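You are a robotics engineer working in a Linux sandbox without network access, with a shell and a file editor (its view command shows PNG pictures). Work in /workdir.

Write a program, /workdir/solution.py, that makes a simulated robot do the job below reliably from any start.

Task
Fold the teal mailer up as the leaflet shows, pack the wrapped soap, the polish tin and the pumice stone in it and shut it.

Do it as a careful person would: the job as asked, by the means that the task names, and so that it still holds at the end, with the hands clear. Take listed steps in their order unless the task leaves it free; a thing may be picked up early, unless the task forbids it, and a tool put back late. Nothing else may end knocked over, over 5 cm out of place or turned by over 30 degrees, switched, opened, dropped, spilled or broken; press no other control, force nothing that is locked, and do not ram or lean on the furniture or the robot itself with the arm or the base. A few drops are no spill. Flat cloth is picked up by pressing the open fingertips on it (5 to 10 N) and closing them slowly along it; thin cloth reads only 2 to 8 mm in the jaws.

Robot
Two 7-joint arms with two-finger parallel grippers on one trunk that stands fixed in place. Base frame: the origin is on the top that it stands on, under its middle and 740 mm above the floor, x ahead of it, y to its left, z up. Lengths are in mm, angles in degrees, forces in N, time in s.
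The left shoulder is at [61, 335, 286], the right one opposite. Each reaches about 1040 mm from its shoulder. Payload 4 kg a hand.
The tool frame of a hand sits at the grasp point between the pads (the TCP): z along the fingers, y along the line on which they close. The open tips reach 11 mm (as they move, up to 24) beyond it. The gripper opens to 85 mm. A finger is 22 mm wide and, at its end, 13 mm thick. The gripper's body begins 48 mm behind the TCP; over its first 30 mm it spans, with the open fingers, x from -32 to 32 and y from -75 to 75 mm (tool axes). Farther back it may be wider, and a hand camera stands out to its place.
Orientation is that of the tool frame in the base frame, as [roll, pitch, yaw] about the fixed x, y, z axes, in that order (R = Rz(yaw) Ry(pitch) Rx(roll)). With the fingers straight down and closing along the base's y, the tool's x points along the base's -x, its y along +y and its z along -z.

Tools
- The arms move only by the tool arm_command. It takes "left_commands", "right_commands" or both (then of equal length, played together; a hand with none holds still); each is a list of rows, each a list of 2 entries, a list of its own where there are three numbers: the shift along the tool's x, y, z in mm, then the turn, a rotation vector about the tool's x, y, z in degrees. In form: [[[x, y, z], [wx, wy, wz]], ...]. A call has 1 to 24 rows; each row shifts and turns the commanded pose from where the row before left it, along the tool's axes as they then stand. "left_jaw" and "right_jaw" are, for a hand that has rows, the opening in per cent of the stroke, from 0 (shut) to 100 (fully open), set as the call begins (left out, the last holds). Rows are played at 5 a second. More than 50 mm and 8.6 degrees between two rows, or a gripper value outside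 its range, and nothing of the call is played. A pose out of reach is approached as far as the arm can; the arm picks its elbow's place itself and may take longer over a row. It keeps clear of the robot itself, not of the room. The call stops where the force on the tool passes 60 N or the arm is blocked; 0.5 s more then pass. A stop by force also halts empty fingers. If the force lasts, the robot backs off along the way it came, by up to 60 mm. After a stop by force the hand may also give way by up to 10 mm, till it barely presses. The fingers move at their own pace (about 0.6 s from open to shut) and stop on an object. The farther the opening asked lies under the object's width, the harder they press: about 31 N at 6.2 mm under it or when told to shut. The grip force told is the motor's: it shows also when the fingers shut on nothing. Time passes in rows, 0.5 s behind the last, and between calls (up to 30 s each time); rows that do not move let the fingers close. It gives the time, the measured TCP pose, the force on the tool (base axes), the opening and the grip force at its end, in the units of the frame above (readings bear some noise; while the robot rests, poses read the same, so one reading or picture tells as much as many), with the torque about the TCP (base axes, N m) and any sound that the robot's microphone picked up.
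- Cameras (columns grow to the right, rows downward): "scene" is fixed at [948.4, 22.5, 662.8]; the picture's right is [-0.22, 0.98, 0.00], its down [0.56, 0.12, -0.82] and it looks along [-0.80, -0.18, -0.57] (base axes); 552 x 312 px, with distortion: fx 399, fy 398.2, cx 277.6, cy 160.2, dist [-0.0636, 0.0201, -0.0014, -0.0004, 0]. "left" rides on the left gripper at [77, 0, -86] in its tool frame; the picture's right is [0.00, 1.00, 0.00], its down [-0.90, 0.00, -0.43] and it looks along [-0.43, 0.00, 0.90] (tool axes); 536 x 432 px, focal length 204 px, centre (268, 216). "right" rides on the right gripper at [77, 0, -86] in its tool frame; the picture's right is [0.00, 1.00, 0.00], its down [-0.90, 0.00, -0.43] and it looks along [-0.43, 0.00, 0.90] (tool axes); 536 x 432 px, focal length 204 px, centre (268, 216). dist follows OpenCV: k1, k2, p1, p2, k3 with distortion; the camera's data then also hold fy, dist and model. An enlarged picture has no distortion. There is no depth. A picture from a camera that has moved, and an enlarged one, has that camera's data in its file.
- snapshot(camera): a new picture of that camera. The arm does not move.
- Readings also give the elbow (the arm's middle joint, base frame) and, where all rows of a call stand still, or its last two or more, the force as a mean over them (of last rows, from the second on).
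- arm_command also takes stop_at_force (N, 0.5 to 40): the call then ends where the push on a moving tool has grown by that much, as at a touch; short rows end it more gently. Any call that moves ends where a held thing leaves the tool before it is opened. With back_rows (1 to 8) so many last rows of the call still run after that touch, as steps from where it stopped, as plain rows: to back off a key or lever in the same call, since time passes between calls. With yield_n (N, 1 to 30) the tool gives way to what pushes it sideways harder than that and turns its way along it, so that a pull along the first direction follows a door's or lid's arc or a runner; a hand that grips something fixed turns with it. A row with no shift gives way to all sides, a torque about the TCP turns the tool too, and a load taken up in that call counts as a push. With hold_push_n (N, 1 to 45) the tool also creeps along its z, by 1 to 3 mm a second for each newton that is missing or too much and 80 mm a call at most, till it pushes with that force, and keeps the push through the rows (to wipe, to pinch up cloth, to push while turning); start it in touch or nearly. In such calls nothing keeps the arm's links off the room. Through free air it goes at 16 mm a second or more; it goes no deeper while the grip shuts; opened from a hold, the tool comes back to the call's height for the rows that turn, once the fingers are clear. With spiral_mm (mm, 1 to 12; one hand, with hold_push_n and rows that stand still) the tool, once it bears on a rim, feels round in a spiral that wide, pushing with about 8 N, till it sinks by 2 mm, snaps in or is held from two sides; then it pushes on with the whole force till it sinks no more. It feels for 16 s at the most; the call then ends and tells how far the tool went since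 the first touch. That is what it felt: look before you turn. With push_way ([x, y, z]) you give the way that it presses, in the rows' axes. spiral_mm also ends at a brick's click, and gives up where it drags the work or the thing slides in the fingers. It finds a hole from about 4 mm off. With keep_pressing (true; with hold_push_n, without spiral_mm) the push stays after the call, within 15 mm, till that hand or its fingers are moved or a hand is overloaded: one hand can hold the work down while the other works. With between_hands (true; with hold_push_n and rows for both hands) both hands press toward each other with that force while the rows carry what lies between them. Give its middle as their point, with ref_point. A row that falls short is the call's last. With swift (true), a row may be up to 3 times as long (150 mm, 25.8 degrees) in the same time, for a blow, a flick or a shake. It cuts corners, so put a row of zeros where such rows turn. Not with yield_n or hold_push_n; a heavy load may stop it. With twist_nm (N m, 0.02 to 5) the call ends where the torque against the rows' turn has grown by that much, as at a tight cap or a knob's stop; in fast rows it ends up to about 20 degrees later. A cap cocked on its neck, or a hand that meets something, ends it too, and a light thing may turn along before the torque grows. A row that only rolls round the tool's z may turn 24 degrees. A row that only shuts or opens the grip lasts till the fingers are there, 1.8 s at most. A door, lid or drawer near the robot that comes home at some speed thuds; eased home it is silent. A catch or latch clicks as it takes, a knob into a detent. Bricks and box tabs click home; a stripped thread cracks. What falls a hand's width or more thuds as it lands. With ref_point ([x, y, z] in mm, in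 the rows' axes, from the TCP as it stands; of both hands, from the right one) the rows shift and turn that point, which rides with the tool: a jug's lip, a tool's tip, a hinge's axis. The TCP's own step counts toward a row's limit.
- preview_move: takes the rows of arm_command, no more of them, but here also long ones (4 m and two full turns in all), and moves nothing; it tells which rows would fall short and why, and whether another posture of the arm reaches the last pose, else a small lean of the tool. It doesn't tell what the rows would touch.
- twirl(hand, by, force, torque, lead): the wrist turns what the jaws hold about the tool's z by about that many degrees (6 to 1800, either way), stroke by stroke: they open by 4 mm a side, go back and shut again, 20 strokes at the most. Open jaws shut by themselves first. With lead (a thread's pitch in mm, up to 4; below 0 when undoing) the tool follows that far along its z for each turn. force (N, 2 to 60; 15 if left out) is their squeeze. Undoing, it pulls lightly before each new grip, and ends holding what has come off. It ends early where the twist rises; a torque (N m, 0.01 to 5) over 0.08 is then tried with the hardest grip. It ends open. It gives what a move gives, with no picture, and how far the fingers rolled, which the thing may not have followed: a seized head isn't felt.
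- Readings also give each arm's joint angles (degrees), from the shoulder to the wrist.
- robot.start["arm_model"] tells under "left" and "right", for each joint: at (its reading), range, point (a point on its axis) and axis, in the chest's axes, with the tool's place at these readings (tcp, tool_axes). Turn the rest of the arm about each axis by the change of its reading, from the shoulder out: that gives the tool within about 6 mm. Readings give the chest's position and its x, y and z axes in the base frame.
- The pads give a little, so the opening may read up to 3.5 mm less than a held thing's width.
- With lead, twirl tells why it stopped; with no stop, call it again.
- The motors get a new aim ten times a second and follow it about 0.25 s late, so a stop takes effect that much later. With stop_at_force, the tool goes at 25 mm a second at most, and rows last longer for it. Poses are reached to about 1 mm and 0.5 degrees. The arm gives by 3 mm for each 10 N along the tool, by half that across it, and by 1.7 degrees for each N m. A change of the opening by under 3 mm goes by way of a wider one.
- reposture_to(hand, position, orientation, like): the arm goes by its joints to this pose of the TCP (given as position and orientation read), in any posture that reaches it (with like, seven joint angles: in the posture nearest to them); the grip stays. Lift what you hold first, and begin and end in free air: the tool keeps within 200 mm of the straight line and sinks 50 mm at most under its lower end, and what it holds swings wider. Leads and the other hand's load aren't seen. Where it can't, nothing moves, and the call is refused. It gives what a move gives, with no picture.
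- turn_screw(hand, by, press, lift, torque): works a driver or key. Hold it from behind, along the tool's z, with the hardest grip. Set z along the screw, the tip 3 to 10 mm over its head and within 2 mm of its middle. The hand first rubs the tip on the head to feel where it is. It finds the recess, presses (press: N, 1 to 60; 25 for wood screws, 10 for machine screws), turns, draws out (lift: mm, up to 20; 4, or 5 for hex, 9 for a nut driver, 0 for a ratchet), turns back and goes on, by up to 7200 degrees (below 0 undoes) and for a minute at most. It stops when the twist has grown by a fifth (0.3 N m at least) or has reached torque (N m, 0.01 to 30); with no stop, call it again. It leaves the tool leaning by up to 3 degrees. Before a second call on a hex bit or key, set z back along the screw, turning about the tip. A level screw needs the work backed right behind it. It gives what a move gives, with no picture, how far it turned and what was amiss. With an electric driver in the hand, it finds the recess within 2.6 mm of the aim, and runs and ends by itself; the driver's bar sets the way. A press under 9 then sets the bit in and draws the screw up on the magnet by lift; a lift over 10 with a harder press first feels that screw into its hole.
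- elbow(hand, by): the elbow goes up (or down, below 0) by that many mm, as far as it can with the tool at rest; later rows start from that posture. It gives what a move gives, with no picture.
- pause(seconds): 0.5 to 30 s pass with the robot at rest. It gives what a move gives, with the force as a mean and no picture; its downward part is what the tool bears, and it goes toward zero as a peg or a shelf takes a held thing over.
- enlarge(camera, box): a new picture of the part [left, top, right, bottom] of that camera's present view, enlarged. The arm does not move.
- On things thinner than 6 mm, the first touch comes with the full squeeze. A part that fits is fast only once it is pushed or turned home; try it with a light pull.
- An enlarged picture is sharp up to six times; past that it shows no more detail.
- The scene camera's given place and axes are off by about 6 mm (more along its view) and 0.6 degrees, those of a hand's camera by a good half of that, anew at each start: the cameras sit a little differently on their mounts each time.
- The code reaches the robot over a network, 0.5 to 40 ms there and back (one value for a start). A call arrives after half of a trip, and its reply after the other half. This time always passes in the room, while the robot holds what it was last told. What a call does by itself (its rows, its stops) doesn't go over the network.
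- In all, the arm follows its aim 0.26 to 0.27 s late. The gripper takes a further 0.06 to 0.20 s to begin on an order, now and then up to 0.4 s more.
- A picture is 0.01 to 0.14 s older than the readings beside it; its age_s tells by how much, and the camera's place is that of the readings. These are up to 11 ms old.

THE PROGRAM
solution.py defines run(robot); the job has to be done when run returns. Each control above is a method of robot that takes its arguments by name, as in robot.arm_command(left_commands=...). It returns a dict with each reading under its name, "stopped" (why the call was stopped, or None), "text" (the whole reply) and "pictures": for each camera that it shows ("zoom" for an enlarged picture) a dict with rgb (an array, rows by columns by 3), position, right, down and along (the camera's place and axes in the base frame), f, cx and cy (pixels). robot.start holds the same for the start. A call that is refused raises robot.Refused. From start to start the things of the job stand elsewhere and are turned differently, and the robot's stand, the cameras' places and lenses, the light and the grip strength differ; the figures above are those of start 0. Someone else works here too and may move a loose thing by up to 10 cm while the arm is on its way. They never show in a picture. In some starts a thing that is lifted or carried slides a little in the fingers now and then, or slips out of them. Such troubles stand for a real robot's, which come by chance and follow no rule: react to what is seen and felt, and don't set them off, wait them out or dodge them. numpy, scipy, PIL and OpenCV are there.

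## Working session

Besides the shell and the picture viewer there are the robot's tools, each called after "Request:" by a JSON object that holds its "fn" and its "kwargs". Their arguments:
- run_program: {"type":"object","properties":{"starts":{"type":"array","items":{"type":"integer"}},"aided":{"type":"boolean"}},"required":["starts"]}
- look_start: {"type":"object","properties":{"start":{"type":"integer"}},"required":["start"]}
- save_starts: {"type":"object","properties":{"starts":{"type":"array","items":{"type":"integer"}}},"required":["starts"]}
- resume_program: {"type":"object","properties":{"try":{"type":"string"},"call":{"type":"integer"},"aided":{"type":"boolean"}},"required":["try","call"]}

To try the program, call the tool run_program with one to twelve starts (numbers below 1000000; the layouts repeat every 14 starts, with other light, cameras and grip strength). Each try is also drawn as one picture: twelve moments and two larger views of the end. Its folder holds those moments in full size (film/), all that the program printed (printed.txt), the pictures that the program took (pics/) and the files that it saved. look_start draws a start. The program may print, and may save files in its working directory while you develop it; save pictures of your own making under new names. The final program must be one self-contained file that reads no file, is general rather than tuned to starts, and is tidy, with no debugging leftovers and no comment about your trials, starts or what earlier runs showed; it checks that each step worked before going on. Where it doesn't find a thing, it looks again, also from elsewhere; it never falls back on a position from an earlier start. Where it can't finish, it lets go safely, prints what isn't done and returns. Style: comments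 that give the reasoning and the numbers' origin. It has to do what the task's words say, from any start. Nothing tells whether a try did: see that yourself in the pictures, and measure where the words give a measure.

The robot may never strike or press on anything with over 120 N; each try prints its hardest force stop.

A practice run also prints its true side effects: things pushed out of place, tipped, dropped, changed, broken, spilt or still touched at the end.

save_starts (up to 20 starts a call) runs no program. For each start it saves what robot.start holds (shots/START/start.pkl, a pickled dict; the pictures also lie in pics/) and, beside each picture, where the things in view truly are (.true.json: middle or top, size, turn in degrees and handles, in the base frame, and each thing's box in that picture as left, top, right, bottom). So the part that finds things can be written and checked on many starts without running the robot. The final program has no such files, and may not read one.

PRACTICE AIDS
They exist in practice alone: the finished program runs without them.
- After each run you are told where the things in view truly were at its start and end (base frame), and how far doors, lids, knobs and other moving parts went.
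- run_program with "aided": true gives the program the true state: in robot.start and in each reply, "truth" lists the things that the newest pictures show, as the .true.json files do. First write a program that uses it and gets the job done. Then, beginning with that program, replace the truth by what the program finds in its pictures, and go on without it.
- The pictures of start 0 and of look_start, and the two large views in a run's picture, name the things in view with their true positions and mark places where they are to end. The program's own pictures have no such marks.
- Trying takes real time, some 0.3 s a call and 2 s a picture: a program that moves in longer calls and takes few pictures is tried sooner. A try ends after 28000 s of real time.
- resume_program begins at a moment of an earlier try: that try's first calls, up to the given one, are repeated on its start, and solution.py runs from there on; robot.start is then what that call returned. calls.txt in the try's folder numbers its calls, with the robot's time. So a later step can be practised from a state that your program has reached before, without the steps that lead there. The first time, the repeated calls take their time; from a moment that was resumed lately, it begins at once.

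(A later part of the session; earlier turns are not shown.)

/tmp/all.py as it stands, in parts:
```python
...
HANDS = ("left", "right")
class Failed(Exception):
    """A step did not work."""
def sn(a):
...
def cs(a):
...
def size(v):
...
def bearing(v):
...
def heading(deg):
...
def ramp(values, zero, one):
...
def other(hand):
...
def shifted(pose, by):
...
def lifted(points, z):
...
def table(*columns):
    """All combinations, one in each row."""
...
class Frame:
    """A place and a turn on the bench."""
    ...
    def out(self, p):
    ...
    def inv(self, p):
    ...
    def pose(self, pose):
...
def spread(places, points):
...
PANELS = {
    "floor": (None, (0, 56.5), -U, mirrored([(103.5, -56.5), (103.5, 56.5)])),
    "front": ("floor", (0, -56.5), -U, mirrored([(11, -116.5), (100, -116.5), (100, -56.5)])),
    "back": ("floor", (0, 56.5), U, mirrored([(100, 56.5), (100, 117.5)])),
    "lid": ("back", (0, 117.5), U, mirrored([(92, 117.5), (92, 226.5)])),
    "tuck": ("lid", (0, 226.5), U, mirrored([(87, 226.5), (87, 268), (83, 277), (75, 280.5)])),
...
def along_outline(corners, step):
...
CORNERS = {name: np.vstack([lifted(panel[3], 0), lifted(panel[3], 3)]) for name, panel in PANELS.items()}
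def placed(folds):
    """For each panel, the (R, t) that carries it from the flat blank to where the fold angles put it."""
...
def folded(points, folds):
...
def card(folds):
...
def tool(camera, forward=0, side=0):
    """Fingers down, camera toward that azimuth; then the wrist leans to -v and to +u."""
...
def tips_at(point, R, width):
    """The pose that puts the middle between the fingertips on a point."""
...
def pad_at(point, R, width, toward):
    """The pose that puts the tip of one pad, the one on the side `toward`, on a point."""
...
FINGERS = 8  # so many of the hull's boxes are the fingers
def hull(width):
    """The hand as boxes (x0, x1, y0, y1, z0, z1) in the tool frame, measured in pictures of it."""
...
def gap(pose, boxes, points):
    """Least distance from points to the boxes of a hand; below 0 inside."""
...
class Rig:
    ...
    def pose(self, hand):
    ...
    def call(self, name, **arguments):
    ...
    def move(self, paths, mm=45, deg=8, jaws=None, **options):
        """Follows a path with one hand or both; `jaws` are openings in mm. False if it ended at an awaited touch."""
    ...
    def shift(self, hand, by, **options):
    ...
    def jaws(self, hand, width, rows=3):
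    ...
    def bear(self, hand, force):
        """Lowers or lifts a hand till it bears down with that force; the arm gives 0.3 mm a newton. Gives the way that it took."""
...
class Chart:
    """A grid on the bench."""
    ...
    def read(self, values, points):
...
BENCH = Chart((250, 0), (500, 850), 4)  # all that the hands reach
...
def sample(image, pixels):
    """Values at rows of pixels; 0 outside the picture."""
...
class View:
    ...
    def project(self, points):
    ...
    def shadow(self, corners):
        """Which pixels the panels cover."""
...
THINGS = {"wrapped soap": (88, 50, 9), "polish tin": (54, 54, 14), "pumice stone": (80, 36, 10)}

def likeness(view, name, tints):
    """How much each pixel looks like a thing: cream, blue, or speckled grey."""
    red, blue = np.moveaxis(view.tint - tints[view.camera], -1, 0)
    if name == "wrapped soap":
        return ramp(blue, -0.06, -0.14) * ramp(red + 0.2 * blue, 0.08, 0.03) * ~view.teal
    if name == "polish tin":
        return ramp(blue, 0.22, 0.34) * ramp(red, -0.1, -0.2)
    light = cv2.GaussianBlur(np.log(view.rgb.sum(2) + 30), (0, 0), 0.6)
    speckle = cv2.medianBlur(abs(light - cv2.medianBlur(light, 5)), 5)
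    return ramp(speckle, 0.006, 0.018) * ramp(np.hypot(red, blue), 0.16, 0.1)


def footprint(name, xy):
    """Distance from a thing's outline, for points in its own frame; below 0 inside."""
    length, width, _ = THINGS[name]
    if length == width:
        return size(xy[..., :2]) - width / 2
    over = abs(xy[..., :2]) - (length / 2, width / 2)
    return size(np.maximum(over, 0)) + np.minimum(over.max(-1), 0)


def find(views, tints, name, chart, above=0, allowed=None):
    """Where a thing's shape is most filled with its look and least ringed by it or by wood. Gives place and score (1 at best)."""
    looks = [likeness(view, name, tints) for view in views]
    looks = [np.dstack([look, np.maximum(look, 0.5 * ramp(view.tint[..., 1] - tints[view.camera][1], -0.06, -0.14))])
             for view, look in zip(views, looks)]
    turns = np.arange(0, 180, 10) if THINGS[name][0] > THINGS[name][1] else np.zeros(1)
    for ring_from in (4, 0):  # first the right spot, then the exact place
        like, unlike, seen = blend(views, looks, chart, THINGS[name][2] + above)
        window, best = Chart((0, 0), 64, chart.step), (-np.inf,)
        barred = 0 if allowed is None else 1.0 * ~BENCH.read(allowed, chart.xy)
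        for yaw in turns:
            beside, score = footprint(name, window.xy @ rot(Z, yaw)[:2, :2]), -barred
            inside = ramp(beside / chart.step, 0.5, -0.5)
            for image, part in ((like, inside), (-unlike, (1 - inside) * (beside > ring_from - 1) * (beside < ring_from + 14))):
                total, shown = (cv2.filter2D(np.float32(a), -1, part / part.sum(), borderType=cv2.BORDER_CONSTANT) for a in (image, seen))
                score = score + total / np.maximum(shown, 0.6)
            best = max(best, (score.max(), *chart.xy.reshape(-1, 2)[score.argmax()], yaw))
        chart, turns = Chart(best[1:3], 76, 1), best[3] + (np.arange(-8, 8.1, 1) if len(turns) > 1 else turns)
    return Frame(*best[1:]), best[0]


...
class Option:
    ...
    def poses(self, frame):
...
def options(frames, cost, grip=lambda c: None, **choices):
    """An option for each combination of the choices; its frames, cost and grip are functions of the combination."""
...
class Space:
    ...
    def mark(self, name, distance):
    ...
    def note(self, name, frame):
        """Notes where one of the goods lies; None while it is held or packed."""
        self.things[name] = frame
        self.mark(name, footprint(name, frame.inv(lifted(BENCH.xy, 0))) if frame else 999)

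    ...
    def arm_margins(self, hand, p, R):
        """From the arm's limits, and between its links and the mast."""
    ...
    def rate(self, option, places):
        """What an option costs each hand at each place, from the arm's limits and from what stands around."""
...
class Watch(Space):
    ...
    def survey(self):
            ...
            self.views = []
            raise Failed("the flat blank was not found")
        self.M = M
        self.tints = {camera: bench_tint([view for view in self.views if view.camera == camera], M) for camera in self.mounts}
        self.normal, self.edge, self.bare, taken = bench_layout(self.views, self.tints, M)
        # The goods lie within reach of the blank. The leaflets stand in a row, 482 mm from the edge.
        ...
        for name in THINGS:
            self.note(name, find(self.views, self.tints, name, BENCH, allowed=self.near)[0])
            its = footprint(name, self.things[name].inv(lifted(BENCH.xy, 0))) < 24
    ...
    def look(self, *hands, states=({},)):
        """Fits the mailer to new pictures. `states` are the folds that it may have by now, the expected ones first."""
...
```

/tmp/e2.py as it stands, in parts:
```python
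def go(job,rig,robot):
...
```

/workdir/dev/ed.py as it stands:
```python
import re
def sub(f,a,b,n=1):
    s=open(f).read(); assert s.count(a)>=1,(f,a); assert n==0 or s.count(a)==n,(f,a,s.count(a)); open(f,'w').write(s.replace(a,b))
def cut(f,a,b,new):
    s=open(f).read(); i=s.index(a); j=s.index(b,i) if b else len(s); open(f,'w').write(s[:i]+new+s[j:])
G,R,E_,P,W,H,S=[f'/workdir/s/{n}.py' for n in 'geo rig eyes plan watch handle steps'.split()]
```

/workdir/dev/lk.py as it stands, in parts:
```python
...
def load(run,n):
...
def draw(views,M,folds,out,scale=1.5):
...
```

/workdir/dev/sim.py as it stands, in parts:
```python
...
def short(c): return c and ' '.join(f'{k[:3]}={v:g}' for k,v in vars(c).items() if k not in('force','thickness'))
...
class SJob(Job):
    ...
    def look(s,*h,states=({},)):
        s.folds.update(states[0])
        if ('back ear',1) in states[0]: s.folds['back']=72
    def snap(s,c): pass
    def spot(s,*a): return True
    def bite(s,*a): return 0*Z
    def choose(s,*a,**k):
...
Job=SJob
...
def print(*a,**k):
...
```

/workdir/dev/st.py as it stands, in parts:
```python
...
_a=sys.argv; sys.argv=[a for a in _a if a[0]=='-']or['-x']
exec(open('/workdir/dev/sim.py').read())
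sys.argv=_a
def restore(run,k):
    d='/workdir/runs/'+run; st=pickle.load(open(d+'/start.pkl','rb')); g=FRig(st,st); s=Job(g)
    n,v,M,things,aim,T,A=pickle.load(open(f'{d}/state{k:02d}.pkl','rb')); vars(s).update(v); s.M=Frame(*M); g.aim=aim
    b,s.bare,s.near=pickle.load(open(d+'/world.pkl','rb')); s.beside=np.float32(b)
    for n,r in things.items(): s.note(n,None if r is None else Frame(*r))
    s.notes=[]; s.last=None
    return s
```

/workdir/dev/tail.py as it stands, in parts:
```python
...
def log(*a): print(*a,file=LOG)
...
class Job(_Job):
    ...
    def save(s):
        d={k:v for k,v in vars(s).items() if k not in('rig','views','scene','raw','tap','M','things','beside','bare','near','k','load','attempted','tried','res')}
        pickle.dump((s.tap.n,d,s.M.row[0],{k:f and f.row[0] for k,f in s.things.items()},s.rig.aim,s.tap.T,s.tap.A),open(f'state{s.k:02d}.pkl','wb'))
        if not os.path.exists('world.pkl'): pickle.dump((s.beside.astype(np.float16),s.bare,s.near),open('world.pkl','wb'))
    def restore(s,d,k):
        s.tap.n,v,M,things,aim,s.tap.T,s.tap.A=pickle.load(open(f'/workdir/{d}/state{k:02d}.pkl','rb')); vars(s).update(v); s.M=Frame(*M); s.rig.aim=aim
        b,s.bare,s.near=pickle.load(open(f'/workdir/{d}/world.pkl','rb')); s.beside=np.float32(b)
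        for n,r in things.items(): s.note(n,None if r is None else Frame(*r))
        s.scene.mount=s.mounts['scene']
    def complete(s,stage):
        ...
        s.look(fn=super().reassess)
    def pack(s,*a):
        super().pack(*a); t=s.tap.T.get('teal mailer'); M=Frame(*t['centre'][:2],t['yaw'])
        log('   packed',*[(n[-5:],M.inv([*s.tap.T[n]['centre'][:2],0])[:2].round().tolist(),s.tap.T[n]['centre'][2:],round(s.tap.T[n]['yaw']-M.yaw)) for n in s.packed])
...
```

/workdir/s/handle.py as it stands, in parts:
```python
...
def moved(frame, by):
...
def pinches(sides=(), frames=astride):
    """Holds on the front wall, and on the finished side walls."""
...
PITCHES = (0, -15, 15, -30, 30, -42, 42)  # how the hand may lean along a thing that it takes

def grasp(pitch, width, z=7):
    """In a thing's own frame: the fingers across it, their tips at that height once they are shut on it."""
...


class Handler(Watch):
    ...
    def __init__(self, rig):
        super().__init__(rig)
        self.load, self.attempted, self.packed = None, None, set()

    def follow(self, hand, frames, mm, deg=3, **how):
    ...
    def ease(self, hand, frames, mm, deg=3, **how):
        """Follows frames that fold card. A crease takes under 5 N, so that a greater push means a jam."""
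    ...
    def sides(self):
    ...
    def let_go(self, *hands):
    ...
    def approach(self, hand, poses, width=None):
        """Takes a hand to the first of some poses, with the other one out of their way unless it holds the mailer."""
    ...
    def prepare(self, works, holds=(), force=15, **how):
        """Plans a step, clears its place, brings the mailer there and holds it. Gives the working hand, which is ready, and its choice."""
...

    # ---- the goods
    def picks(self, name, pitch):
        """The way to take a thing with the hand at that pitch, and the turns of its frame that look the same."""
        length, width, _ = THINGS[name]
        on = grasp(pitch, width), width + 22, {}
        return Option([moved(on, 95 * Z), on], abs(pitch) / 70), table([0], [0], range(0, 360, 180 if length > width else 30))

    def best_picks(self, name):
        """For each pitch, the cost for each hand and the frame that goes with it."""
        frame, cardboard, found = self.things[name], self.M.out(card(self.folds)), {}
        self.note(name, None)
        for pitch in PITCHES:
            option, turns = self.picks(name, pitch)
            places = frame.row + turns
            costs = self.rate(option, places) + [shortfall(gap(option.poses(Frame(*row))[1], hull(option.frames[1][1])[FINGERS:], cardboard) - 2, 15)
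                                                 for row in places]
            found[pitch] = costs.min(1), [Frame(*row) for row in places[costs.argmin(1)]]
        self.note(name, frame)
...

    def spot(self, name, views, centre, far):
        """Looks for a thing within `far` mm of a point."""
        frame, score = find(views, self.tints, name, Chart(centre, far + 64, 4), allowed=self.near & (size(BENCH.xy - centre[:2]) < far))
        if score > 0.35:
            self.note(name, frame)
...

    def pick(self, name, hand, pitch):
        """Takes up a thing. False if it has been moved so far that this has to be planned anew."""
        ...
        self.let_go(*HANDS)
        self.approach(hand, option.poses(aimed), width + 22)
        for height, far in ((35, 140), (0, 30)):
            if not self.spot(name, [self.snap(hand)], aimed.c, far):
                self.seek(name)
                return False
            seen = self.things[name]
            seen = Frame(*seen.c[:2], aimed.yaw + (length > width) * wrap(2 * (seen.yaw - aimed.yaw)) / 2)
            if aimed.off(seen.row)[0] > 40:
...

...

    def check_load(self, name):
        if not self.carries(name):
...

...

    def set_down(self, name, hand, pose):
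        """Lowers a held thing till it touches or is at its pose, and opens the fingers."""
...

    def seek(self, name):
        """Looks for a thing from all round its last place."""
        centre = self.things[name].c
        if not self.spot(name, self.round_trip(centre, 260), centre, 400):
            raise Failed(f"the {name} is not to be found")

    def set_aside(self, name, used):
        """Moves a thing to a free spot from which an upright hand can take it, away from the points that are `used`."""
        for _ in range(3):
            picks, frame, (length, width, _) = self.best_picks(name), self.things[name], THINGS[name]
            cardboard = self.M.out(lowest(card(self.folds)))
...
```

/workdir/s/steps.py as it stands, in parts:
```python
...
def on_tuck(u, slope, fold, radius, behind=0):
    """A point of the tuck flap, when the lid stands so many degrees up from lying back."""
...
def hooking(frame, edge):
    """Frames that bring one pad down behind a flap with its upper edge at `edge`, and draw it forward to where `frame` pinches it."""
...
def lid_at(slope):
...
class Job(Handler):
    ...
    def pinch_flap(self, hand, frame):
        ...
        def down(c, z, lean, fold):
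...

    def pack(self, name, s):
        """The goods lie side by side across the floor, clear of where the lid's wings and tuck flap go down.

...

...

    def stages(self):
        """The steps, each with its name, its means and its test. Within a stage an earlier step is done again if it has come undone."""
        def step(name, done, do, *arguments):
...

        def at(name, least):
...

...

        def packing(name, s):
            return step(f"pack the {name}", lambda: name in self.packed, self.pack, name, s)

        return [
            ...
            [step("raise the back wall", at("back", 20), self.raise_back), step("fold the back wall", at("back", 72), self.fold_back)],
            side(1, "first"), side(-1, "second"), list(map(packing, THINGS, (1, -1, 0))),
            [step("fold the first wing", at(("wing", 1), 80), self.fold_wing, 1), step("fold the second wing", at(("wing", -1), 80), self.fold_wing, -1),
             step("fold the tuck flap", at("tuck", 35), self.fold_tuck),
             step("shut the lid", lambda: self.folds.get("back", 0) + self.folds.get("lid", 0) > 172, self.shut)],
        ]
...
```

```bash
cd /workdir; cat > /tmp/p2.py <<'F'
exec(open('dev/ed.py').read())
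cut(S,'    def pack(self, name, s):','    def stages(self):','''    def lay_in(self, name, s):
        """The goods lie side by side across the floor. The hand can't get near a side wall, so it sets them down farther in."""
        rig, width = self.rig, THINGS[name][1]

        def frames(c, off=0):
            u = s * (51 - width / 2) if s else 2
            lowered = Frame(u, 5 - off, c.turn).pose(shifted(grasp(c.pitch, width), Z * (3 if s else 17))), width + 8, {}
            return [moved(lowered, (85 if s else 70) * Z), lowered]

        for _ in range(4):
            picks = self.best_picks(name)
            works = options(frames, lambda c: picks[c.pitch][0] + abs(c.pitch) / 50, pitch=PITCHES[:3], turn=(90, -90))
            if min(picks[pitch][0].min() for pitch in PITCHES[:3]) > 1.5:
                self.set_aside(name, self.M.out(card(self.folds)))
                continue
            hand, c = self.prepare(works, give=2)
            if self.pick(name, hand, c.pitch):
                break
        else:
            raise Failed(f"the {name} can't be taken")
        self.approach(hand, [self.M.pose(frame[0]) for frame in frames(c)])
        self.check_load(name)
        self.look(hand)
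        above, lowered = frames(c, self.slid(name, self.views[0], c.pitch) @ self.M.R @ V)
        self.follow(hand, [above], 20)
        height = self.set_down(name, hand, self.M.pose(lowered[0]), spare=24)
        self.follow(hand, [above], 20)
        self.inspect(name, hand, self.M.out(lowered[0][0]), height)

    def inspect(self, name, hand, near, height=0):
        self.look(hand)
        if not self.spot(name, self.views[:1], near, 60, 3 + height):
            self.seek(name)

    def stowed(self, name):
        """Whether a thing lies in the mailer, clear of where the lid's wings and tuck flap go down."""
        if name not in self.packed:
            return False
        points = self.packed[name].out(lifted(outline(name), 0))
        return abs(points[:, 0]).max() < 87 and points[:, 1].min() > -48

    def push_out(self, name, s):
        """One pad pushes a thing toward its side wall. The hand leans away from that wall, so the other finger passes over the thing."""
        width, lying = THINGS[name][1], self.packed[name]

        def frames(c):
            R = tool(c.camera, c.forward, -25 * s)
            first, last = ((pad_at((s * u, lying.c[1], 11 + 11 * abs(R[2, 0])), R, 58, -s * U), 58, {}) for u in (s * lying.c[0] - width / 2 - 4, 79 - width))
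            return [moved(first, 85 * Z), first, last]

        hand, c = self.prepare(options(frames, lambda c: abs(c.forward) / 50, camera=(90, -90), forward=(0, 15, -15)), give=2)
        above, first, last = frames(c)
        self.approach(hand, [self.M.pose(frame[0]) for frame in frames(c)], 58)
        self.look(hand)
        self.follow(hand, [above, moved(first, 20 * Z)], 20)
        self.ease(hand, [first, last], 5)
        self.follow(hand, [moved(last, -15 * s * U), moved(above, 15 * Z)], 15)
        self.inspect(name, hand, self.M.out(s * (79 - width / 2) * U))

    def leaves_room(self, name, s):
        """False while a thing lies square on its own side and is still to be pushed out."""
        (length, width, _), lying = THINGS[name], self.packed.get(name)
        return bool(lying) and not (0 < s * lying.c[0] < 75 - width / 2 and (length == width or abs(cs(lying.yaw)) < 0.3))

    def slope(self):
        return self.folds.get("back", 0) + self.folds.get("lid", 0)

    def fold_wing(self, s):
        """A wing is pinched and turned square to the lid; then one finger lays it against the lid."""
        name, slope = ("wing", s), self.slope()
        Q, t = placed(self.folds)[name]

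        def on_lid(u, along, off, slope):
            return np.array([s * u, 62 + along * cs(slope) - off * sn(slope), 62 + along * sn(slope) + off * cs(slope)])

        def turned(c, angle):
            point = on_lid(92 + 38 * cs(angle), 68, 38 * sn(angle), 90 - c.lean)
            return tips_at(point, tool(90 - s * (90 + angle), -c.lean), 3), 3, {**lid_at(90 - c.lean), name: angle}

        def pushed(u, along, off, slope, lean, angle):
            return pad_at(on_lid(u, along, off + 11, slope), tool(-90, -lean), 40, s * U), 40, {**lid_at(slope), name: angle}

        def pushing(c):
            return [pushed(90, 65, 24, 70, c.lean, 95), pushed(70, 58, 20, 66, 5, 135), pushed(56, 50, 12, 60, 0, 160), pushed(49, 48, 4, 52, 0, 170)]

        def turning(c):
            if flat:
                return hooking(turned(c, 15), Q @ (s * 116, 210.5, 0) + t) + [turned(c, angle) for angle in np.linspace(15, 98, 5)]
            around = pushed(130, 65, 24, slope, c.lean, self.folds[name])
            return [moved(around, 60 * Z), around]

        flat = self.folds.get(name, 0) < 45
        hand, c = self.prepare(options(lambda c: turning(c) + pushing(c), lambda c: (22 - c.lean) / 30, lean=(8, 15, 22)), pinches(self.sides()), give=12)
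        self.ease(hand, turning(c)[:3], 15)
        if flat:
            self.pinch_flap(hand, turning(c)[3])
            self.ease(hand, turning(c)[4:], 8, 7)
        self.ease(hand, pushing(c), 7, 5, jaws={hand: 40})
        self.rig.call("pause", seconds=1.5)
        self.follow(hand, [moved(pushing(c)[2], (s * out, -ahead, up)) for out, ahead, up in ((5, 20, 10), (40, 45, 25), (55, 45, 90))], 16)
        self.look(hand, states=[{name: angle, "lid": lid} for angle in range(96, -5, -16) for lid in (-22, -16, -28, -34)])

    def fold_tuck(self):
        """The tuck flap is pinched and turned forward, which lays the lid back."""
        edge = on_tuck(0, self.slope(), self.folds.get("tuck", 0), 54)

        def held(c, slope, fold):
            R = tool(c.camera, slope + fold - 90, c.side)
            return tips_at(on_tuck(c.u, slope, fold, 24 + 11 * abs(sn(c.side))), R, 3), 3, {**lid_at(slope), "tuck": fold}

        def frames(c):
            return hooking(held(c, 66, 20), edge) + [held(c, *a) for a in ((66, 20), (50, 55), (38, 82), (28, 107))]

        works = options(frames, lambda c: abs(c.side) / 50 + abs(c.u) / 200, u=(0, -30, 30), camera=(0, 180), side=(0, -15, 15))
        hand, c = self.prepare(works, pinches(self.sides()))
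        self.ease(hand, frames(c)[:3], 15)
        self.pinch_flap(hand, frames(c)[3])
        self.ease(hand, frames(c)[4:], 8, 5)
        self.rig.call("pause", seconds=2)
        self.follow(hand, [held(c, 60, 55)], 10, 5)
        self.rig.jaws(hand, 70, 2)
        self.rig.shift(hand, -70 * self.rig.aim[hand][1][:, 2], mm=20)
        self.look(hand, states=[{"tuck": angle, "lid": lid} for angle in range(53, -5, -13) for lid in (-22, -16, -28, -34)])

    def shut(self):
        """A finger on the tuck flap swings the lid over, keeps the flap bent till it is behind the front wall, and presses the lid home."""
        slope, fold = self.slope(), self.folds["tuck"]

        def rim(c):
            R = tool(90 - 90 * c.s, c.forward, c.s * 25)
            on = tips_at((c.s * 105.5, 0, 65) + 3 * R[:, 0], R, 0), 0, {}
            return [moved(on, 25 * Z), on]

        def swung(c, slope, fold, lean):
            point = on_tuck(c.u, slope, fold, 36, np.interp(slope + fold, (120, 200), (7, 1.5))) + Z * 11 * abs(sn(c.side))
            return pad_at(point, tool(c.camera, lean, c.side), 50, -V), 50, {"back": 88, "lid": slope - 88, "tuck": fold}

        def home(c, slope, lean):
            point = c.u, 63 + 70 * cs(slope) + 1.5 * sn(slope), 62 + 70 * sn(slope) - 1.5 * cs(slope) + 11 * abs(sn(c.side))
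            return pad_at(point, tool(c.camera, lean, c.side), 62, V), 62, {"back": 90, "lid": slope - 90, "tuck": 95}

        def frames(c):
            if slope > 150:  # the flap is in already
                return [moved(home(c, slope, 8), 50 * Z)]
            behind = *moved(swung(c, slope, fold, 0), 22 * np.array([0, sn(slope + fold), -cs(slope + fold)]))[:2], {}
            swing = (62, 55, 0), (80, 72, 0), (95, 92, 0), (110, 106, 0), (130, 114, 3), (146, 118, 8), (156, 115, 16)
            return [moved(behind, 45 * Z), behind] + [swung(c, *a) for a in swing if a[0] > slope - 8]

        works = options(frames, lambda c: abs(c.side) / 50 + abs(c.u) / 200, u=(0, -30, 30), camera=(0, 180), side=(0, -15, 15))
        holds = options(rim, lambda c: c.forward / 100, lambda c: c, s=(1, -1), forward=(0, 15), thickness=[0])
        hand, c = self.prepare(works, holds, 30)
        self.ease(hand, frames(c), 7)
        self.ease(hand, [home(c, 165, 8), home(c, 173, 4), home(c, 178, 2)], 5, jaws={hand: 62})
        self.rig.bear(hand, 10)
        self.rig.shift(hand, 90 * Z, mm=15)
        self.let_go(other(hand))
        self.look(hand, states=[{"lid": lid, "tuck": tuck} for lid, tuck in ((96, 83), (80, 95), (92, 58), (65, 60), (40, 55), (10, 55), (-20, 55))])

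''')
sub(S,'''            return step(f"pack the {name}", lambda: name in self.packed, self.pack, name, s)
''','''            return [step(f"pack the {name}", lambda: self.stowed(name), self.lay_in, name, s),
                    step(f"push the {name} aside", lambda: self.leaves_room(name, s), self.push_out, name, s)][:2 if s else 1]
''')
sub(S,'''list(map(packing, THINGS, (1, -1, 0))),''','''sum(map(packing, THINGS, (1, -1, 0)), []),''')
sub(S,'''lambda: self.folds.get("back", 0) + self.folds.get("lid", 0) > 172, self.shut)''','''lambda: self.slope() > 172 and self.folds["tuck"] > 70, self.shut)''')
sub(E_,'''def find(views''','''def outline(name):
    """Points round a thing, in its own frame."""
    length, width, _ = THINGS[name]
    if length == width:
        return np.array([heading(angle)[:2] for angle in range(0, 360, 20)]) * width / 2
    return along_outline(np.array([(-1, -1), (1, -1), (1, 1), (-1, 1)]) * (length / 2, width / 2), 15)


def find(views''')
sub(H,'self.load, self.attempted, self.packed = None, None, set()','self.load, self.attempted, self.packed = None, None, {}')
sub(H,'''    # ---- the goods
''','''    # ---- the goods
    def holds(self, point):
        return len(self.sides()) == 2 and (abs(self.M.inv(point)[:2]) < (95, 55)).all()

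    def note(self, name, frame):
        """What lies in the mailer is noted in its frame, and goes along with it."""
        self.packed.pop(name, None)
        if frame and self.holds(frame.c):
            self.packed[name] = Frame(*self.M.inv(frame.c)[:2], frame.yaw - self.M.yaw)
        super().note(name, None if name in self.packed else frame)
        self.things[name] = frame or self.things.get(name)

    def where(self, name):
        lying = self.packed.get(name)
        return Frame(*self.M.out(lying.c)[:2], self.M.yaw + lying.yaw) if lying else self.things[name]

''')
sub(P,'''        """Notes where one of the goods lies; None while it is held or packed."""
        self.things[name] = frame
''','''        """Notes where one of the goods lies on the bench; None while it doesn't."""
''')
sub(H,'''        self.things[name] = frame or self.things.get(name)
''','''        self.things[name] = frame or self.things[name]
''')
sub(H,'''        on = grasp(pitch, width), width + 22, {}
''','''        on = shifted(grasp(pitch, width), 3 * Z * (name in self.packed)), width + (12 if name in self.packed else 22), {}
''')
sub(H,'''        frame, cardboard, found = self.things[name], self.M.out(card(self.folds)), {}
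        self.note(name, None)
''','''        frame, cardboard, found = self.where(name), self.M.out(card(self.folds)), {}
        self.mark(name, 999)
''')
sub(H,'''    def spot(self, name, views, centre, far):
        """Looks for a thing within `far` mm of a point."""
        frame, score = find(views, self.tints, name, Chart(centre, far + 64, 4), allowed=self.near & (size(BENCH.xy - centre[:2]) < far))
''','''    def spot(self, name, views, centre, far, above=0):
        """Looks for a thing within `far` mm of a point."""
        frame, score = find(views, self.tints, name, Chart(centre, far + 64, 4), above, self.near & (size(BENCH.xy - centre[:2]) < far))
''')
sub(H,'option.poses(aimed), width + 22)','option.poses(aimed), option.frames[0][1])')
sub(H,'''            seen = self.things[name]
''','''            seen = self.where(name)
''')
sub(H,'''    def check_load(self, name):''','''    def slid(self, name, view, pitch):
        """How far a held thing is from where it was gripped. The pads let it slide only along its length."""
        p, R = self.rig.pose(self.rig.loaded)
        middle = p - R @ (grasp(pitch, THINGS[name][1])[0] @ grasp(pitch, THINGS[name][1])[1])
        frame, score = find([view], self.tints, name, Chart(middle, 94, 4), middle[2], size(BENCH.xy - middle[:2]) < 30)
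        along = np.cross(R[:, 1], Z)
        return along * ((frame.c - middle) @ along) * (score > 0.35)

    def check_load(self, name):''')
cut(H,'    def set_down(','    def seek(','''    def set_down(self, name, hand, pose, spare=12):
        """Lowers a held thing till it touches, at most `spare` mm above its pose, and lets go. Gives that height."""
        rig = self.rig
        if not rig.move({hand: [shifted(pose, spare * Z)]}, 10, stop_at_force=6):
            raise Failed(f"the {name} comes down on something")
        self.check_load(name)
        rig.move({hand: [pose]}, 4, stop_at_force=6)
        rig.jaws(hand, THINGS[name][1] + 8)
        rig.loaded = None
        self.note(name, Frame(*pose[0][:2], bearing(np.cross(pose[1][:, 1], Z))))
        return max(0, rig.aim[hand][0][2] - pose[0][2])

''')
sub(H,'centre = self.things[name].c\n','centre = self.where(name).c\n')
sub(H,'picks, frame, (length, width, _) = self.best_picks(name), self.things[name], THINGS[name]','picks, frame, (length, width, _) = self.best_picks(name), self.where(name), THINGS[name]')
sub(H,'''            self.note(name, None)
            outline = lifted(along_outline(table((-0.5, 0.5), (-0.5, 0.5))[[0, 1, 3, 2]] * (length, width + 50), 15), 5)
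            away = cKDTree(used[:, :2]).query(spread(places, outline)[..., :2])[0].min(1)
            margins = self.margins(spread(places, outline))
''','''            self.mark(name, 999)
            around = spread(places, lifted(outline(name) * (1, 1 + 50 / width), 5))  # with room for the fingers
            away, margins = cKDTree(used[:, :2]).query(around[..., :2])[0].min(1), self.margins(around)
''')
sub(H,'def grasp(pitch, width, z=7):','def grasp(pitch, width, z=4):')
F
python3 /tmp/p2.py; cat > /tmp/t.py <<'F'
exec(open('/workdir/dev/lk.py').read().split("if __name__")[0])
for n,name,pitch in((678,'wrapped soap',0),(707,'polish tin',15),(736,'pumice stone',0)):
    L=load('063_start11',n); v=L.views[0]; p,R=L.rig.pose(v.camera); w=THINGS[name][1]
    g=grasp(pitch,w,7); middle=p-R@(g[0]@g[1])
    fr,sc=find([v],L.d['tints'],name,Chart(middle,94,4),middle[2],size(BENCH.xy-middle[:2])<30)
    print(name,middle.round(1),fr.row,round(sc,2),L.d['T'][name]['centre'])
    for o in THINGS:
        t=L.d['T'][o]['centre']
        if t[2]<30 and size(np.array(t[:2])-L.M.c[:2])<90:
            fr,sc=find([v],L.d['tints'],o,Chart(t,124,4),3,size(BENCH.xy-t[:2])<60); print('    in box',o,fr.row,round(sc,2),t)
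    draw(L.views[:1],L.M,L.folds,f'/tmp/l{n}.png',1)
cv2.imwrite('/tmp/l.png',np.hstack([cv2.imread(f'/tmp/l{n}.png') for n in(678,707,736)]))
F
OMP_NUM_THREADS=1 python3 /tmp/t.py
```

```text
wrapped soap [316.9  38.6  87.6] [[336.9  24.6  78. ]] 0.51 [320.0, 39.0, 97.0]
polish tin [315.7 -28.   87.9] [[325.7 -33.    0. ]] 0.1 [315.0, -28.0, 98.0]
    in box wrapped soap [[312.  54.  -3.]] 0.64 [319.0, 54.0, 12.0]
pumice stone [317.   11.8  98.9] [[313.   10.8   1. ]] 0.76 [317.0, 12.0, 109.0]
    in box wrapped soap [[315.  60.  -1.]] 0.43 [320.0, 57.0, 12.0]
    in box polish tin [[316. -38.   0.]] 0.61 [315.0, -36.0, 12.0]
```

View /tmp/l.png

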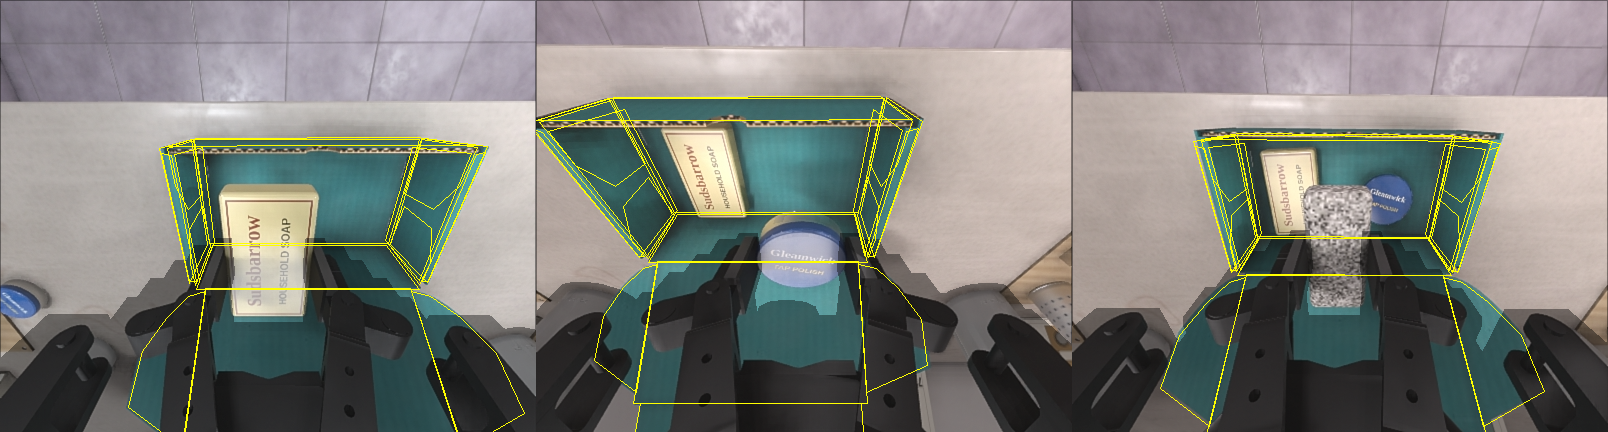

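```bash
cd /workdir; cat > /tmp/t.py <<'F'
exec(open('/workdir/dev/lk.py').read().split("if __name__")[0])
for n,pts in((707,[(265,245),(265,275),(240,250),(265,228),(265,150)]),(736,[(322,188),(325,215),(215,165)]),(678,[(270,205),(270,300),(245,280),(20,295)])):
    L=load('063_start11',n); v=L.views[0]
    for x,y in pts: print(n,(x,y),v.rgb[y,x],(v.tint[y,x]-L.d['tints'][v.camera]).round(2),v.teal[y,x])
F
OMP_NUM_THREADS=1 python3 /tmp/t.py; cat dev/world.py; ls dev
```

```text
707 (265, 245) [186. 186. 204.] [-0.1  0.1] False
707 (265, 275) [171. 177. 206.] [-0.1  0.2] False
707 (240, 250) [196. 195. 208.] [-0.1  0.1] False
707 (265, 228) [ 60.  81. 122.] [-0.3  0.4] False
707 (265, 150) [ 86. 152. 154.] [-0.6  0.1] True
736 (322, 188) [ 76. 100. 152.] [-0.3  0.4] False
736 (325, 215) [ 69.  89. 135.] [-0.3  0.4] False
736 (215, 165) [250. 234. 202.] [-0.  -0.1] False
678 (270, 205) [227. 215. 169.] [ 0.  -0.2] False
678 (270, 300) [205. 201. 187.] [-0.  -0.1] False
678 (245, 280) [196. 194. 185.] [-0. -0.] False
678 (20, 295) [ 78. 110. 166.] [-0.3  0.4] False
# builds offline worlds from saved surveys
import glob,sys
for f in ('geo','rig','eyes','plan','watch'): exec(open(f'/workdir/s/{f}.py').read())
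exec(open('/workdir/dev/dbg.py').read())
ims=[]
for n in range(int(sys.argv[1]),14,2):
    st,raw=pickle.load(open(glob.glob(f'/workdir/runs/05[56]_start{n}/views.pkl')[0],'rb'))
    g=Rig(SimpleNamespace(start=st)); w=Watch(g); it=iter(raw)
    def snap(camera=None):
        cam,pic,rd,tr=next(it); g.now=rd; return w.view(cam,pic)
    w.snap=snap; g.unwind=lambda:None; w.round_trip=lambda *a:[snap() for _ in range(len(raw)-3)]
    w.survey()
    st=dict(st,pictures={'scene':st['pictures']['scene']})
    pickle.dump((st,dict(g.now,pictures=None),dict(normal=w.normal,edge=w.edge,bare=w.bare,near=w.near,beside=w.beside),w.M.row[0],{k:f.row[0] for k,f in w.things.items()}),open(f'/workdir/dev/w{n}.pkl','wb'))
    rgb=np.dstack([blend(w.views,[v.rgb[...,k] for v in w.views],BENCH,0)[0] for k in range(3)])
    for k,col in ((4,(120,0,0)),(3,(0,0,120)),(0,(0,0,0))): m=w.beside[...,k]<0; rgb[m]=rgb[m]*.5+col
    rgb[abs(w.depth(BENCH.xy))<2.5]=(0,255,0)
    ims.append(rgb[::-1,::-1][40:])
chk.py
dbg.py
ed.py
fing.py
gv.py
lib.py
lk.py
maps.py
off.py
rect.py
sim.py
st.py
sv.py
t1.py
t10.py
t11.py
t12.py
t13.py
t14.py
t15.py
t16.py
t17.py
t18.py
t19.py
t2.py
t20.py
t21.py
t22.py
t23.py
t24.py
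t3.py
t4.py
t5.py
t6.py
t7.py
t8.py
t9.py
tail.py
v1.py
v2.py
v3.py
v4.py
w0.pkl
w1.pkl
w10.pkl
w11.pkl
w12.pkl
w13.pkl
w2.pkl
w3.pkl
w4.pkl
w5.pkl
w6.pkl
w7.pkl
w8.pkl
w9.pkl
world.py
```

```bash
cd /workdir; cat > /tmp/p3.py <<'F'
exec(open('dev/ed.py').read())
cut(H,'    def slid(','    def check_load(','''    def slid(self, name, view, pitch):
        """How far a held thing is from where it was to be gripped. Its near end shows against the teal floor under it."""
        (p, R), (q, Q) = self.rig.pose(self.rig.loaded), grasp(pitch, THINGS[name][1])
        middle, along, steps = p - R @ Q.T @ q, R @ Q[0], np.arange(-22, 23)
        teal = sample(view.vote, view.project(middle + np.outer(THINGS[name][0] / 2 + steps, along))[None])[0] > 0
        return along * steps[teal.argmax()] * (teal[-1] and not teal[0])

''')
sub(H,'''    def spot(self, name, views, centre, far, above=0):
        """Looks for a thing within `far` mm of a point."""
        frame, score = find(views, self.tints, name, Chart(centre, far + 64, 4), above, self.near & (size(BENCH.xy - centre[:2]) < far))
''','''    def spot(self, name, views, centre, far, height=0):
        """Looks for a thing within `far` mm of a point."""
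        boxed = far < 40 and self.holds(centre)
        for view in views * boxed:  # what the walls hide is not missing
            walls = [self.M.out(corners) for panel, corners in zip(PANELS, folded(CORNERS, self.folds)) if panel in self.locked]
            view.open *= view.shadow(walls) == 0
        looks = [likeness(view, name, self.tints, boxed) for view in views]
        frame, score = find(views, looks, name, Chart(centre, far + 64, 4), self.near & (size(BENCH.xy - centre[:2]) < far), height + 3 * boxed)
''')
sub(H,'if not self.spot(name, [self.snap(hand)], aimed.c, far):','if not self.spot(name, [self.snap(hand), self.zoom(aimed.c, 150)], aimed.c, far):  # glare may blind one camera')
cut(E_,'def likeness(','def footprint(','''def likeness(view, name, tints, boxed=False):
    """How much each pixel looks like a thing (cream, blue, or speckled grey), and how much it speaks against an outline of it.

    Glare can wash out these colours, but not the card's: in the mailer, whatever is not teal counts too."""
    red, blue = np.moveaxis(view.tint - tints[view.camera], -1, 0)
    yellowish = ramp(blue, -0.06, -0.14)  # like the soap, and the neighbours' wooden boards
    if name == "wrapped soap":
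        like = yellowish * ramp(red + 0.2 * blue, 0.08, 0.03) * ~view.teal
    elif name == "polish tin":
        like = ramp(blue, 0.22, 0.34) * ramp(red, -0.1, -0.2)
    else:
        light = cv2.GaussianBlur(np.log(view.rgb.sum(2) + 30), (0, 0), 0.6)
        speckle = cv2.medianBlur(abs(light - cv2.medianBlur(light, 5)), 5)
        like = ramp(speckle, 0.006, 0.018) * ramp(np.hypot(red, blue), 0.16, 0.1)
    like = np.maximum(like, 0.7 * boxed * ~view.teal)
    return np.dstack([like, np.maximum(like, 0.5 * yellowish)])


''')
cut(E_,'def find(','    turns = np.arange(0, 180','''def find(views, looks, name, chart, allowed, above=0):
    """Where a thing's shape is most filled with its look and least ringed by it or by wood. Gives place and score (1 at best)."""
''')
sub(E_,'barred = 0 if allowed is None else 1.0 * ~BENCH.read(allowed, chart.xy)','barred = 1.0 * ~BENCH.read(allowed, chart.xy)')
sub(W,'self.note(name, find(self.views, self.tints, name, BENCH, allowed=self.near)[0])','self.note(name, find(self.views, [likeness(view, name, self.tints) for view in self.views], name, BENCH, self.near)[0])')
sub(S,'if not self.spot(name, self.views[:1], near, 60, 3 + height):','if not self.spot(name, self.views[:1], near, 30, height):')
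sub(P,'''        """Notes where one of the goods lies on the bench; None while it doesn't."""
''','''        """Notes where one of the goods lies on the bench; None while it doesn't."""
        self.things[name] = frame
''')
sub(H,'''        super().note(name, None if name in self.packed else frame)
        self.things[name] = frame or self.things[name]
''','''        super().note(name, None if name in self.packed else frame)
''')
sub('dev/tail.py','''    def pack(s,*a):
        super().pack(*a); t=''','''    def slid(s,*a):
        r=super().slid(*a); t=s.tap.T[a[0]]; log('   slid',r.round(1),'true',(np.array(t['centre'])-s.rig.pose(s.rig.loaded)[0]).round(),t.get('tilt')); return r
    def inspect(s,*a):
        super().inspect(*a); log('   lies',s.packed.get(a[0]) and s.packed[a[0]].row[0]); t=''')
sub('dev/sim.py','    def spot(s,*a): return True\n','''    def spot(s,name,views,centre,*a):
        if s.holds(centre): s.note(name,Frame(*centre[:2],s.where(name).yaw))
        return True
    def zoom(s,*a): pass
    def slid(s,*a): return 0*Z
    views=[None]
''')
sub('dev/sim.py',"        s.folds.update(states[0])\n","        s.folds.update(states[0]); s.views=[None]\n")
F
python3 /tmp/p3.py; cat > /tmp/t.py <<'F'
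exec(open('/workdir/dev/lk.py').read().split("if __name__")[0])
for n,name,pitch in((678,'wrapped soap',0),(707,'polish tin',15),(736,'pumice stone',0)):
    L=load('063_start11',n); v=L.views[0]; j=Job.__new__(Job); j.rig=L.rig; j.rig.loaded=v.camera; grasp.__defaults__=(7,)
    print(name,j.slid(name,v,pitch),L.rig.pose(v.camera)[0],L.d['T'][name]['centre'])
    j.M=L.M; j.folds=L.folds; j.locked=L.d['before'][2]; j.tints=L.d['tints']; j.near=np.ones(BENCH.shape,bool); j.note=lambda n,f:print('    in box',n,f.row,t)
    for o in THINGS:
        t=L.d['T'][o]['centre']
        if t[2]<30 and size(np.array(t[:2])-L.M.c[:2])<90: print(j.spot(o,[v],np.array(t)+(4,4,0),30))
F
OMP_NUM_THREADS=1 python3 /tmp/t.py;  OMP_NUM_THREADS=1 python3 dev/sim.py 11 -v | tail -22
```

```text
wrapped soap [2. 0. 0.] [316.9  38.6 115.4] [320.0, 39.0, 97.0]
polish tin [-2. -0.  0.] [321.2 -28.  117.1] [315.0, -28.0, 98.0]
      plan 1.56 at [283.3 -96.   90. ]  left [las=15 tur=45 sid=30 ahe=40 for=10] hold [u=-70 v=-56.5 cam=180 for=0 sid=0] 7.6s
      plan 1.13 at [283.3 -96.   90. ] stay left [las=15 tur=45 sid=30 ahe=40 for=10] hold [u=-70 v=-56.5 cam=180 for=0 sid=0] 4.8s
  old the first back ear 1.13 l 13s carryR(-0.2)->[283, -96, 90]
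      plan 0.10 at [283.3 -96.   90. ] stay left [tur=0 sid=0 for=10] hold [u=-70 v=-56.5 cam=180 for=0 sid=0] 0.2s
      plan 0.77 at [283.3 -96.   90. ] stay left [for=15 sid=15] hold [u=-70 v=-56.5 cam=180 for=0 sid=-15] 0.8s
  ll the first side wall 0.77 l 1s
      plan 0.74 at [283.3 -96.   90. ] stay right [las=0 tur=90 sid=0 ahe=0 for=0] hold [u=100.3 v=0 cam=-90 for=0 sid=0] 1.8s
  d the second front ear 0.74 r 2s
      plan 1.75 at [296.3  24.   90. ]  right [las=15 tur=45 sid=30 ahe=40 for=10] hold [u=100.3 v=0 cam=-90 for=0 sid=0] 10.4s
      plan 1.22 at [296.3  24.   90. ] stay right [las=15 tur=45 sid=30 ahe=40 for=10] hold [u=100.3 v=0 cam=-90 for=0 sid=0] 7.3s
  ld the second back ear 1.22 r 19s carryL(-0.2)->[296, 24, 90]
      plan 0.37 at [296.3  24.   90. ] stay right [for=15 sid=15] hold [u=100.3 v=0 cam=-90 for=0 sid=0] 0.4s
  l the second side wall 0.37 r 0s
      plan 1.42 at [296.3  24.   90. ] stay right [pit=0 tur=-90] hold [None] 0.3s
  pack the wrapped soap  1.42 r 0s
      plan 0.00 at [296.3  24.   90. ] stay left [cam=-90 for=0] hold [None] 0.1s
  the wrapped soap aside 0.00 l 0s
Could not pack the polish tin: there is no room for it
Could not pack the polish tin: there is no room for it
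Could not pack the polish tin: there is no room for it
Could not pack the polish tin: there is no room for it
  cpu 55 robot 358Traceback (most recent call last):
  File "/tmp/t.py", line 8, in <module>
    if t[2]<30 and size(np.array(t[:2])-L.M.c[:2])<90: print(j.spot(o,[v],np.array(t)+(4,4,0),30))
                                                             ~~~~~~^^^^^^^^^^^^^^^^^^^^^^^^^^^^^^
  File "/tmp/all.py", line 1373, in spot
    return -7 < self.rig.width(self.rig.loaded) - THINGS[name][1] < 5
                ^^^^^^^^^^^^^
TypeError: can't multiply sequence by non-int of type 'numpy.bool'
```

```bash
cd /workdir; cat > /tmp/p3.py <<'F'
exec(open('dev/ed.py').read())
sub(H,"return len(self.sides()) == 2 and (abs(self.M.inv(point)[:2]) < (95, 55)).all()","return len(self.sides()) == 2 and all(abs(self.M.inv(point)[:2]) < (95, 55))")
sub(S,"Z * (3 if s else 17)","Z * (6 if s else 17)")
sub(H,"3 * Z * (name in self.packed)","7 * Z * (name in self.packed)")
F
python3 /tmp/p3.py; OMP_NUM_THREADS=1 python3 /tmp/t.py;  OMP_NUM_THREADS=1 python3 dev/sim.py 11 -v | tail -22
```

```text
wrapped soap [2. 0. 0.] [316.9  38.6 115.4] [320.0, 39.0, 97.0]
polish tin [-2. -0.  0.] [321.2 -28.  117.1] [315.0, -28.0, 98.0]
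    in box wrapped soap [[312.  53.  -1.]] [319.0, 54.0, 12.0]
True
pumice stone [0. 0. 0.] [317.   11.9 128.8] [317.0, 12.0, 109.0]
False
    in box polish tin [[316. -37.   0.]] [315.0, -36.0, 12.0]
True
      plan 0.78 at [296.3  24.   90. ] stay right [pit=0 tur=-90] hold [None] 0.0s
  pack the wrapped soap  0.78 r 0s
      plan 0.00 at [296.3  24.   90. ] stay left [cam=-90 for=0] hold [None] 0.0s
  the wrapped soap aside 0.00 l 0s
      plan 2.38 at [296.3  24.   90. ] stay right [pit=15 tur=-90] hold [None] 0.1s
  pack the polish tin    2.38 r 0s
      plan 0.00 at [296.3  24.   90. ] stay left [cam=-90 for=0] hold [None] 0.0s
  h the polish tin aside 0.00 l 0s
      plan 0.73 at [296.3  24.   90. ] stay right [pit=0 tur=-90] hold [None] 0.0s
  pack the pumice stone  0.73 r 1s
      plan 1.37 at [283.3 -72.   60. ]  left [lea=15] hold [u=-100.3 v=0 cam=-90 for=15 sid=0] 3.4s
      plan 0.55 at [283.3 -72.   60. ] stay left [lea=15] hold [u=-100.3 v=0 cam=-90 for=15 sid=0] 0.3s
  fold the first wing    0.55 l 4s carryR(0.2)->[283, -72, 60]
      plan 1.38 at [ 244.3 -168.    30. ]  left [lea=15] hold [u=35 v=-56.5 cam=0 for=0 sid=15] 2.4s
      plan 0.54 at [ 244.3 -168.    30. ] stay left [lea=15] hold [u=35 v=-56.5 cam=0 for=0 sid=15] 0.1s
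  fold the second wing   0.54 l 3s carryR(0.2)->[244, -168, 30]
      plan 1.23 at [244.3  48.   30. ]  left [u=30 cam=0 sid=0] hold [u=-35 v=-56.5 cam=180 for=0 sid=-15] 2.7s
      plan 0.57 at [244.3  48.   30. ] stay left [u=30 cam=0 sid=0] hold [u=-35 v=-56.5 cam=180 for=0 sid=-15] 0.3s
  fold the tuck flap     0.57 l 3s carryR(0.1)->[244, 48, 30]
      plan 0.75 at [244.3  48.   30. ] stay right [u=-30 cam=0 sid=-15] hold [s=1 for=0] 0.5s
  shut the lid           0.75 r 1s
  cpu 55 robot 556
```

```bash
cd /workdir; cat > /tmp/t.py <<'F'
exec(open('/workdir/dev/st.py').read())
job=restore('063_start11',19); job.M=Frame(296,24,90)
def ch(works,holds,give=5,**kw):
    for o in works[::max(1,len(works)//6)]:
        p,R=o.at(job.M.row)
        print(short(o.choice),job.rate(o,job.M.row).T,[job.arm_margins(h,p,R)[0].min(0).round() for h in HANDS],[int(gap(pose, hull(width)[FINGERS:], card({**job.folds, **folds}))) for pose, width, folds in o.frames])
        print('    slack',*job.arm_margins('left',p,R)[0,:,0].round().astype(int),'|',*job.arm_margins('right',p,R)[0,:,0].round().astype(int))
    raise Failed('x')
job.choose=ch
for f in (lambda:job.fold_wing(1),lambda:job.fold_wing(-1),job.fold_tuck):
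    try: f()
    except Failed: pass
F
OMP_NUM_THREADS=1 python3 /tmp/t.py 2>&1 | cut -c1-200
```

```text
Traceback (most recent call last):
  File "/tmp/t.py", line 2, in <module>
    job=restore('063_start11',19); job.M=Frame(296,24,90)
  File "<string>", line 10, in restore
  File "/tmp/all.py", line 1342, in note
    self.packed.pop(name, None)
    ~~~~~~~~~~~~~~~^^^^^^^^^^^^
TypeError: set.pop() takes no arguments (2 given)
```

```bash
cd /workdir; sed -i "s/vars(s).update(v); s.M=Frame(\*M); g.aim=aim/vars(s).update(v); s.packed=fixp(s.packed); s.M=Frame(*M); g.aim=aim/" dev/st.py; cat >> dev/dbg.py <<'F'

def fixp(p):
    return {k:Frame(*r) for k,r in p.items()} if isinstance(p,dict) else {k:Frame({'w':53,'t':-51,'e':2}['w' if 'soap' in k else 't' if 'tin' in k else 'e'],5,90) for k in p}
F
python3 - <<'F'
exec(open('dev/ed.py').read())
sub('dev/tail.py',"        pickle.dump((s.tap.n,d,","        d['packed']={k:f.row[0] for k,f in s.packed.items()}\n        pickle.dump((s.tap.n,d,")
sub('dev/tail.py',"vars(s).update(v); s.M=Frame(*M); s.rig.aim=aim","vars(s).update(v); s.M=Frame(*M); s.rig.aim=aim; pk=fixp(s.packed); s.packed={}")
sub('dev/tail.py',"        s.scene.mount=s.mounts['scene']","        s.scene.mount=s.mounts['scene']; s.packed=pk")
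sub('dev/st.py',"s.packed=fixp(s.packed);","pk=fixp(s.packed); s.packed={};")
sub('dev/st.py',"    s.notes=[];","    s.packed=pk; s.notes=[];")
F
OMP_NUM_THREADS=1 python3 /tmp/t.py 2>&1 | cut -c1-200
```

```text
lea=8 [[inf 0.5]] [array([ -0., 186.]), array([ 81., 132.])] [30, 11, 9, 3, 3, 3, 4, 3, 8, 10, 19, 23]
    slack 18 0 33 23 33 45 56 65 69 85 100 96 | 100 117 111 110 110 112 102 81 88 92 98 97
lea=15 [[inf 0.2]] [array([-13., 153.]), array([ 70., 104.])] [30, 9, 9, 3, 3, 3, 4, 3, 2, 10, 19, 23]
    slack 1 -13 13 -2 8 20 32 42 49 85 100 96 | 101 117 115 113 114 111 91 70 77 92 98 97
lea=22 [[inf  0.]] [array([-23., 123.]), array([58., 76.])] [30, 7, 9, 3, 3, 3, 4, 3, -2, 10, 19, 23]
    slack -13 -23 -10 -22 -12 -1 11 22 32 85 100 96 | 99 114 115 113 114 100 80 58 66 92 98 97
lea=8 [[0.5 0.9]] [array([ 83., 139.]), array([ 11., 167.])] [30, 12, 9, 3, 3, 3, 4, 3, 8, 10, 19, 23]
    slack 107 125 120 119 119 120 103 83 89 94 101 100 | 15 11 27 22 45 66 87 100 94 97 103 101
lea=15 [[0.2 inf]] [array([ 70., 108.]), array([ -7., 131.])] [30, 10, 9, 3, 3, 3, 4, 3, 2, 10, 19, 23]
    slack 108 125 124 122 123 111 91 70 77 94 101 100 | 0 -7 9 2 26 48 67 78 79 97 103 101
lea=22 [[ 0. inf]] [array([57., 77.]), array([-14.,  96.])] [30, 8, 9, 3, 3, 3, 4, 3, -2, 10, 19, 23]
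    slack 106 122 123 122 118 98 78 57 64 94 101 100 | -14 -5 -12 -11 5 28 49 60 63 97 103 101
u=0 cam=0 sid=0 [[inf  0.]] [array([ -5., 129.]), array([ 65., 129.])] [30, 27, 13, 14, 13, 13, 13]
    slack -4 -5 6 1 25 38 47 | 94 115 110 109 97 82 65
u=0 cam=180 sid=0 [[ 0. inf]] [array([ 69., 129.]), array([ -7., 129.])] [30, 27, 13, 14, 13, 13, 13]
    slack 97 119 115 113 100 86 69 | -6 -7 3 -1 21 33 42
u=-30 cam=0 sid=0 [[inf 0.1]] [array([ -6., 127.]), array([ 68., 127.])] [30, 27, 13, 14, 13, 13, 13]
    slack -5 -6 4 0 22 35 44 | 96 117 113 112 99 85 68
u=-30 cam=180 sid=0 [[0.1 inf]] [array([ 66., 127.]), array([ -6., 127.])] [30, 27, 13, 14, 13, 13, 13]
    slack 95 116 112 111 98 84 66 | -5 -6 5 0 23 36 45
u=30 cam=0 sid=0 [[inf 0.1]] [array([ -4., 134.]), array([ 62., 131.])] [30, 27, 13, 14, 13, 13, 13]
    slack -3 -4 8 3 27 41 50 | 91 111 107 106 94 79 62
u=30 cam=180 sid=0 [[0.1 inf]] [array([ 71., 134.]), array([ -7., 131.])] [30, 27, 13, 14, 13, 13, 13]
    slack 97 101 117 115 102 88 71 | -6 -7 2 -2 19 31 40
```

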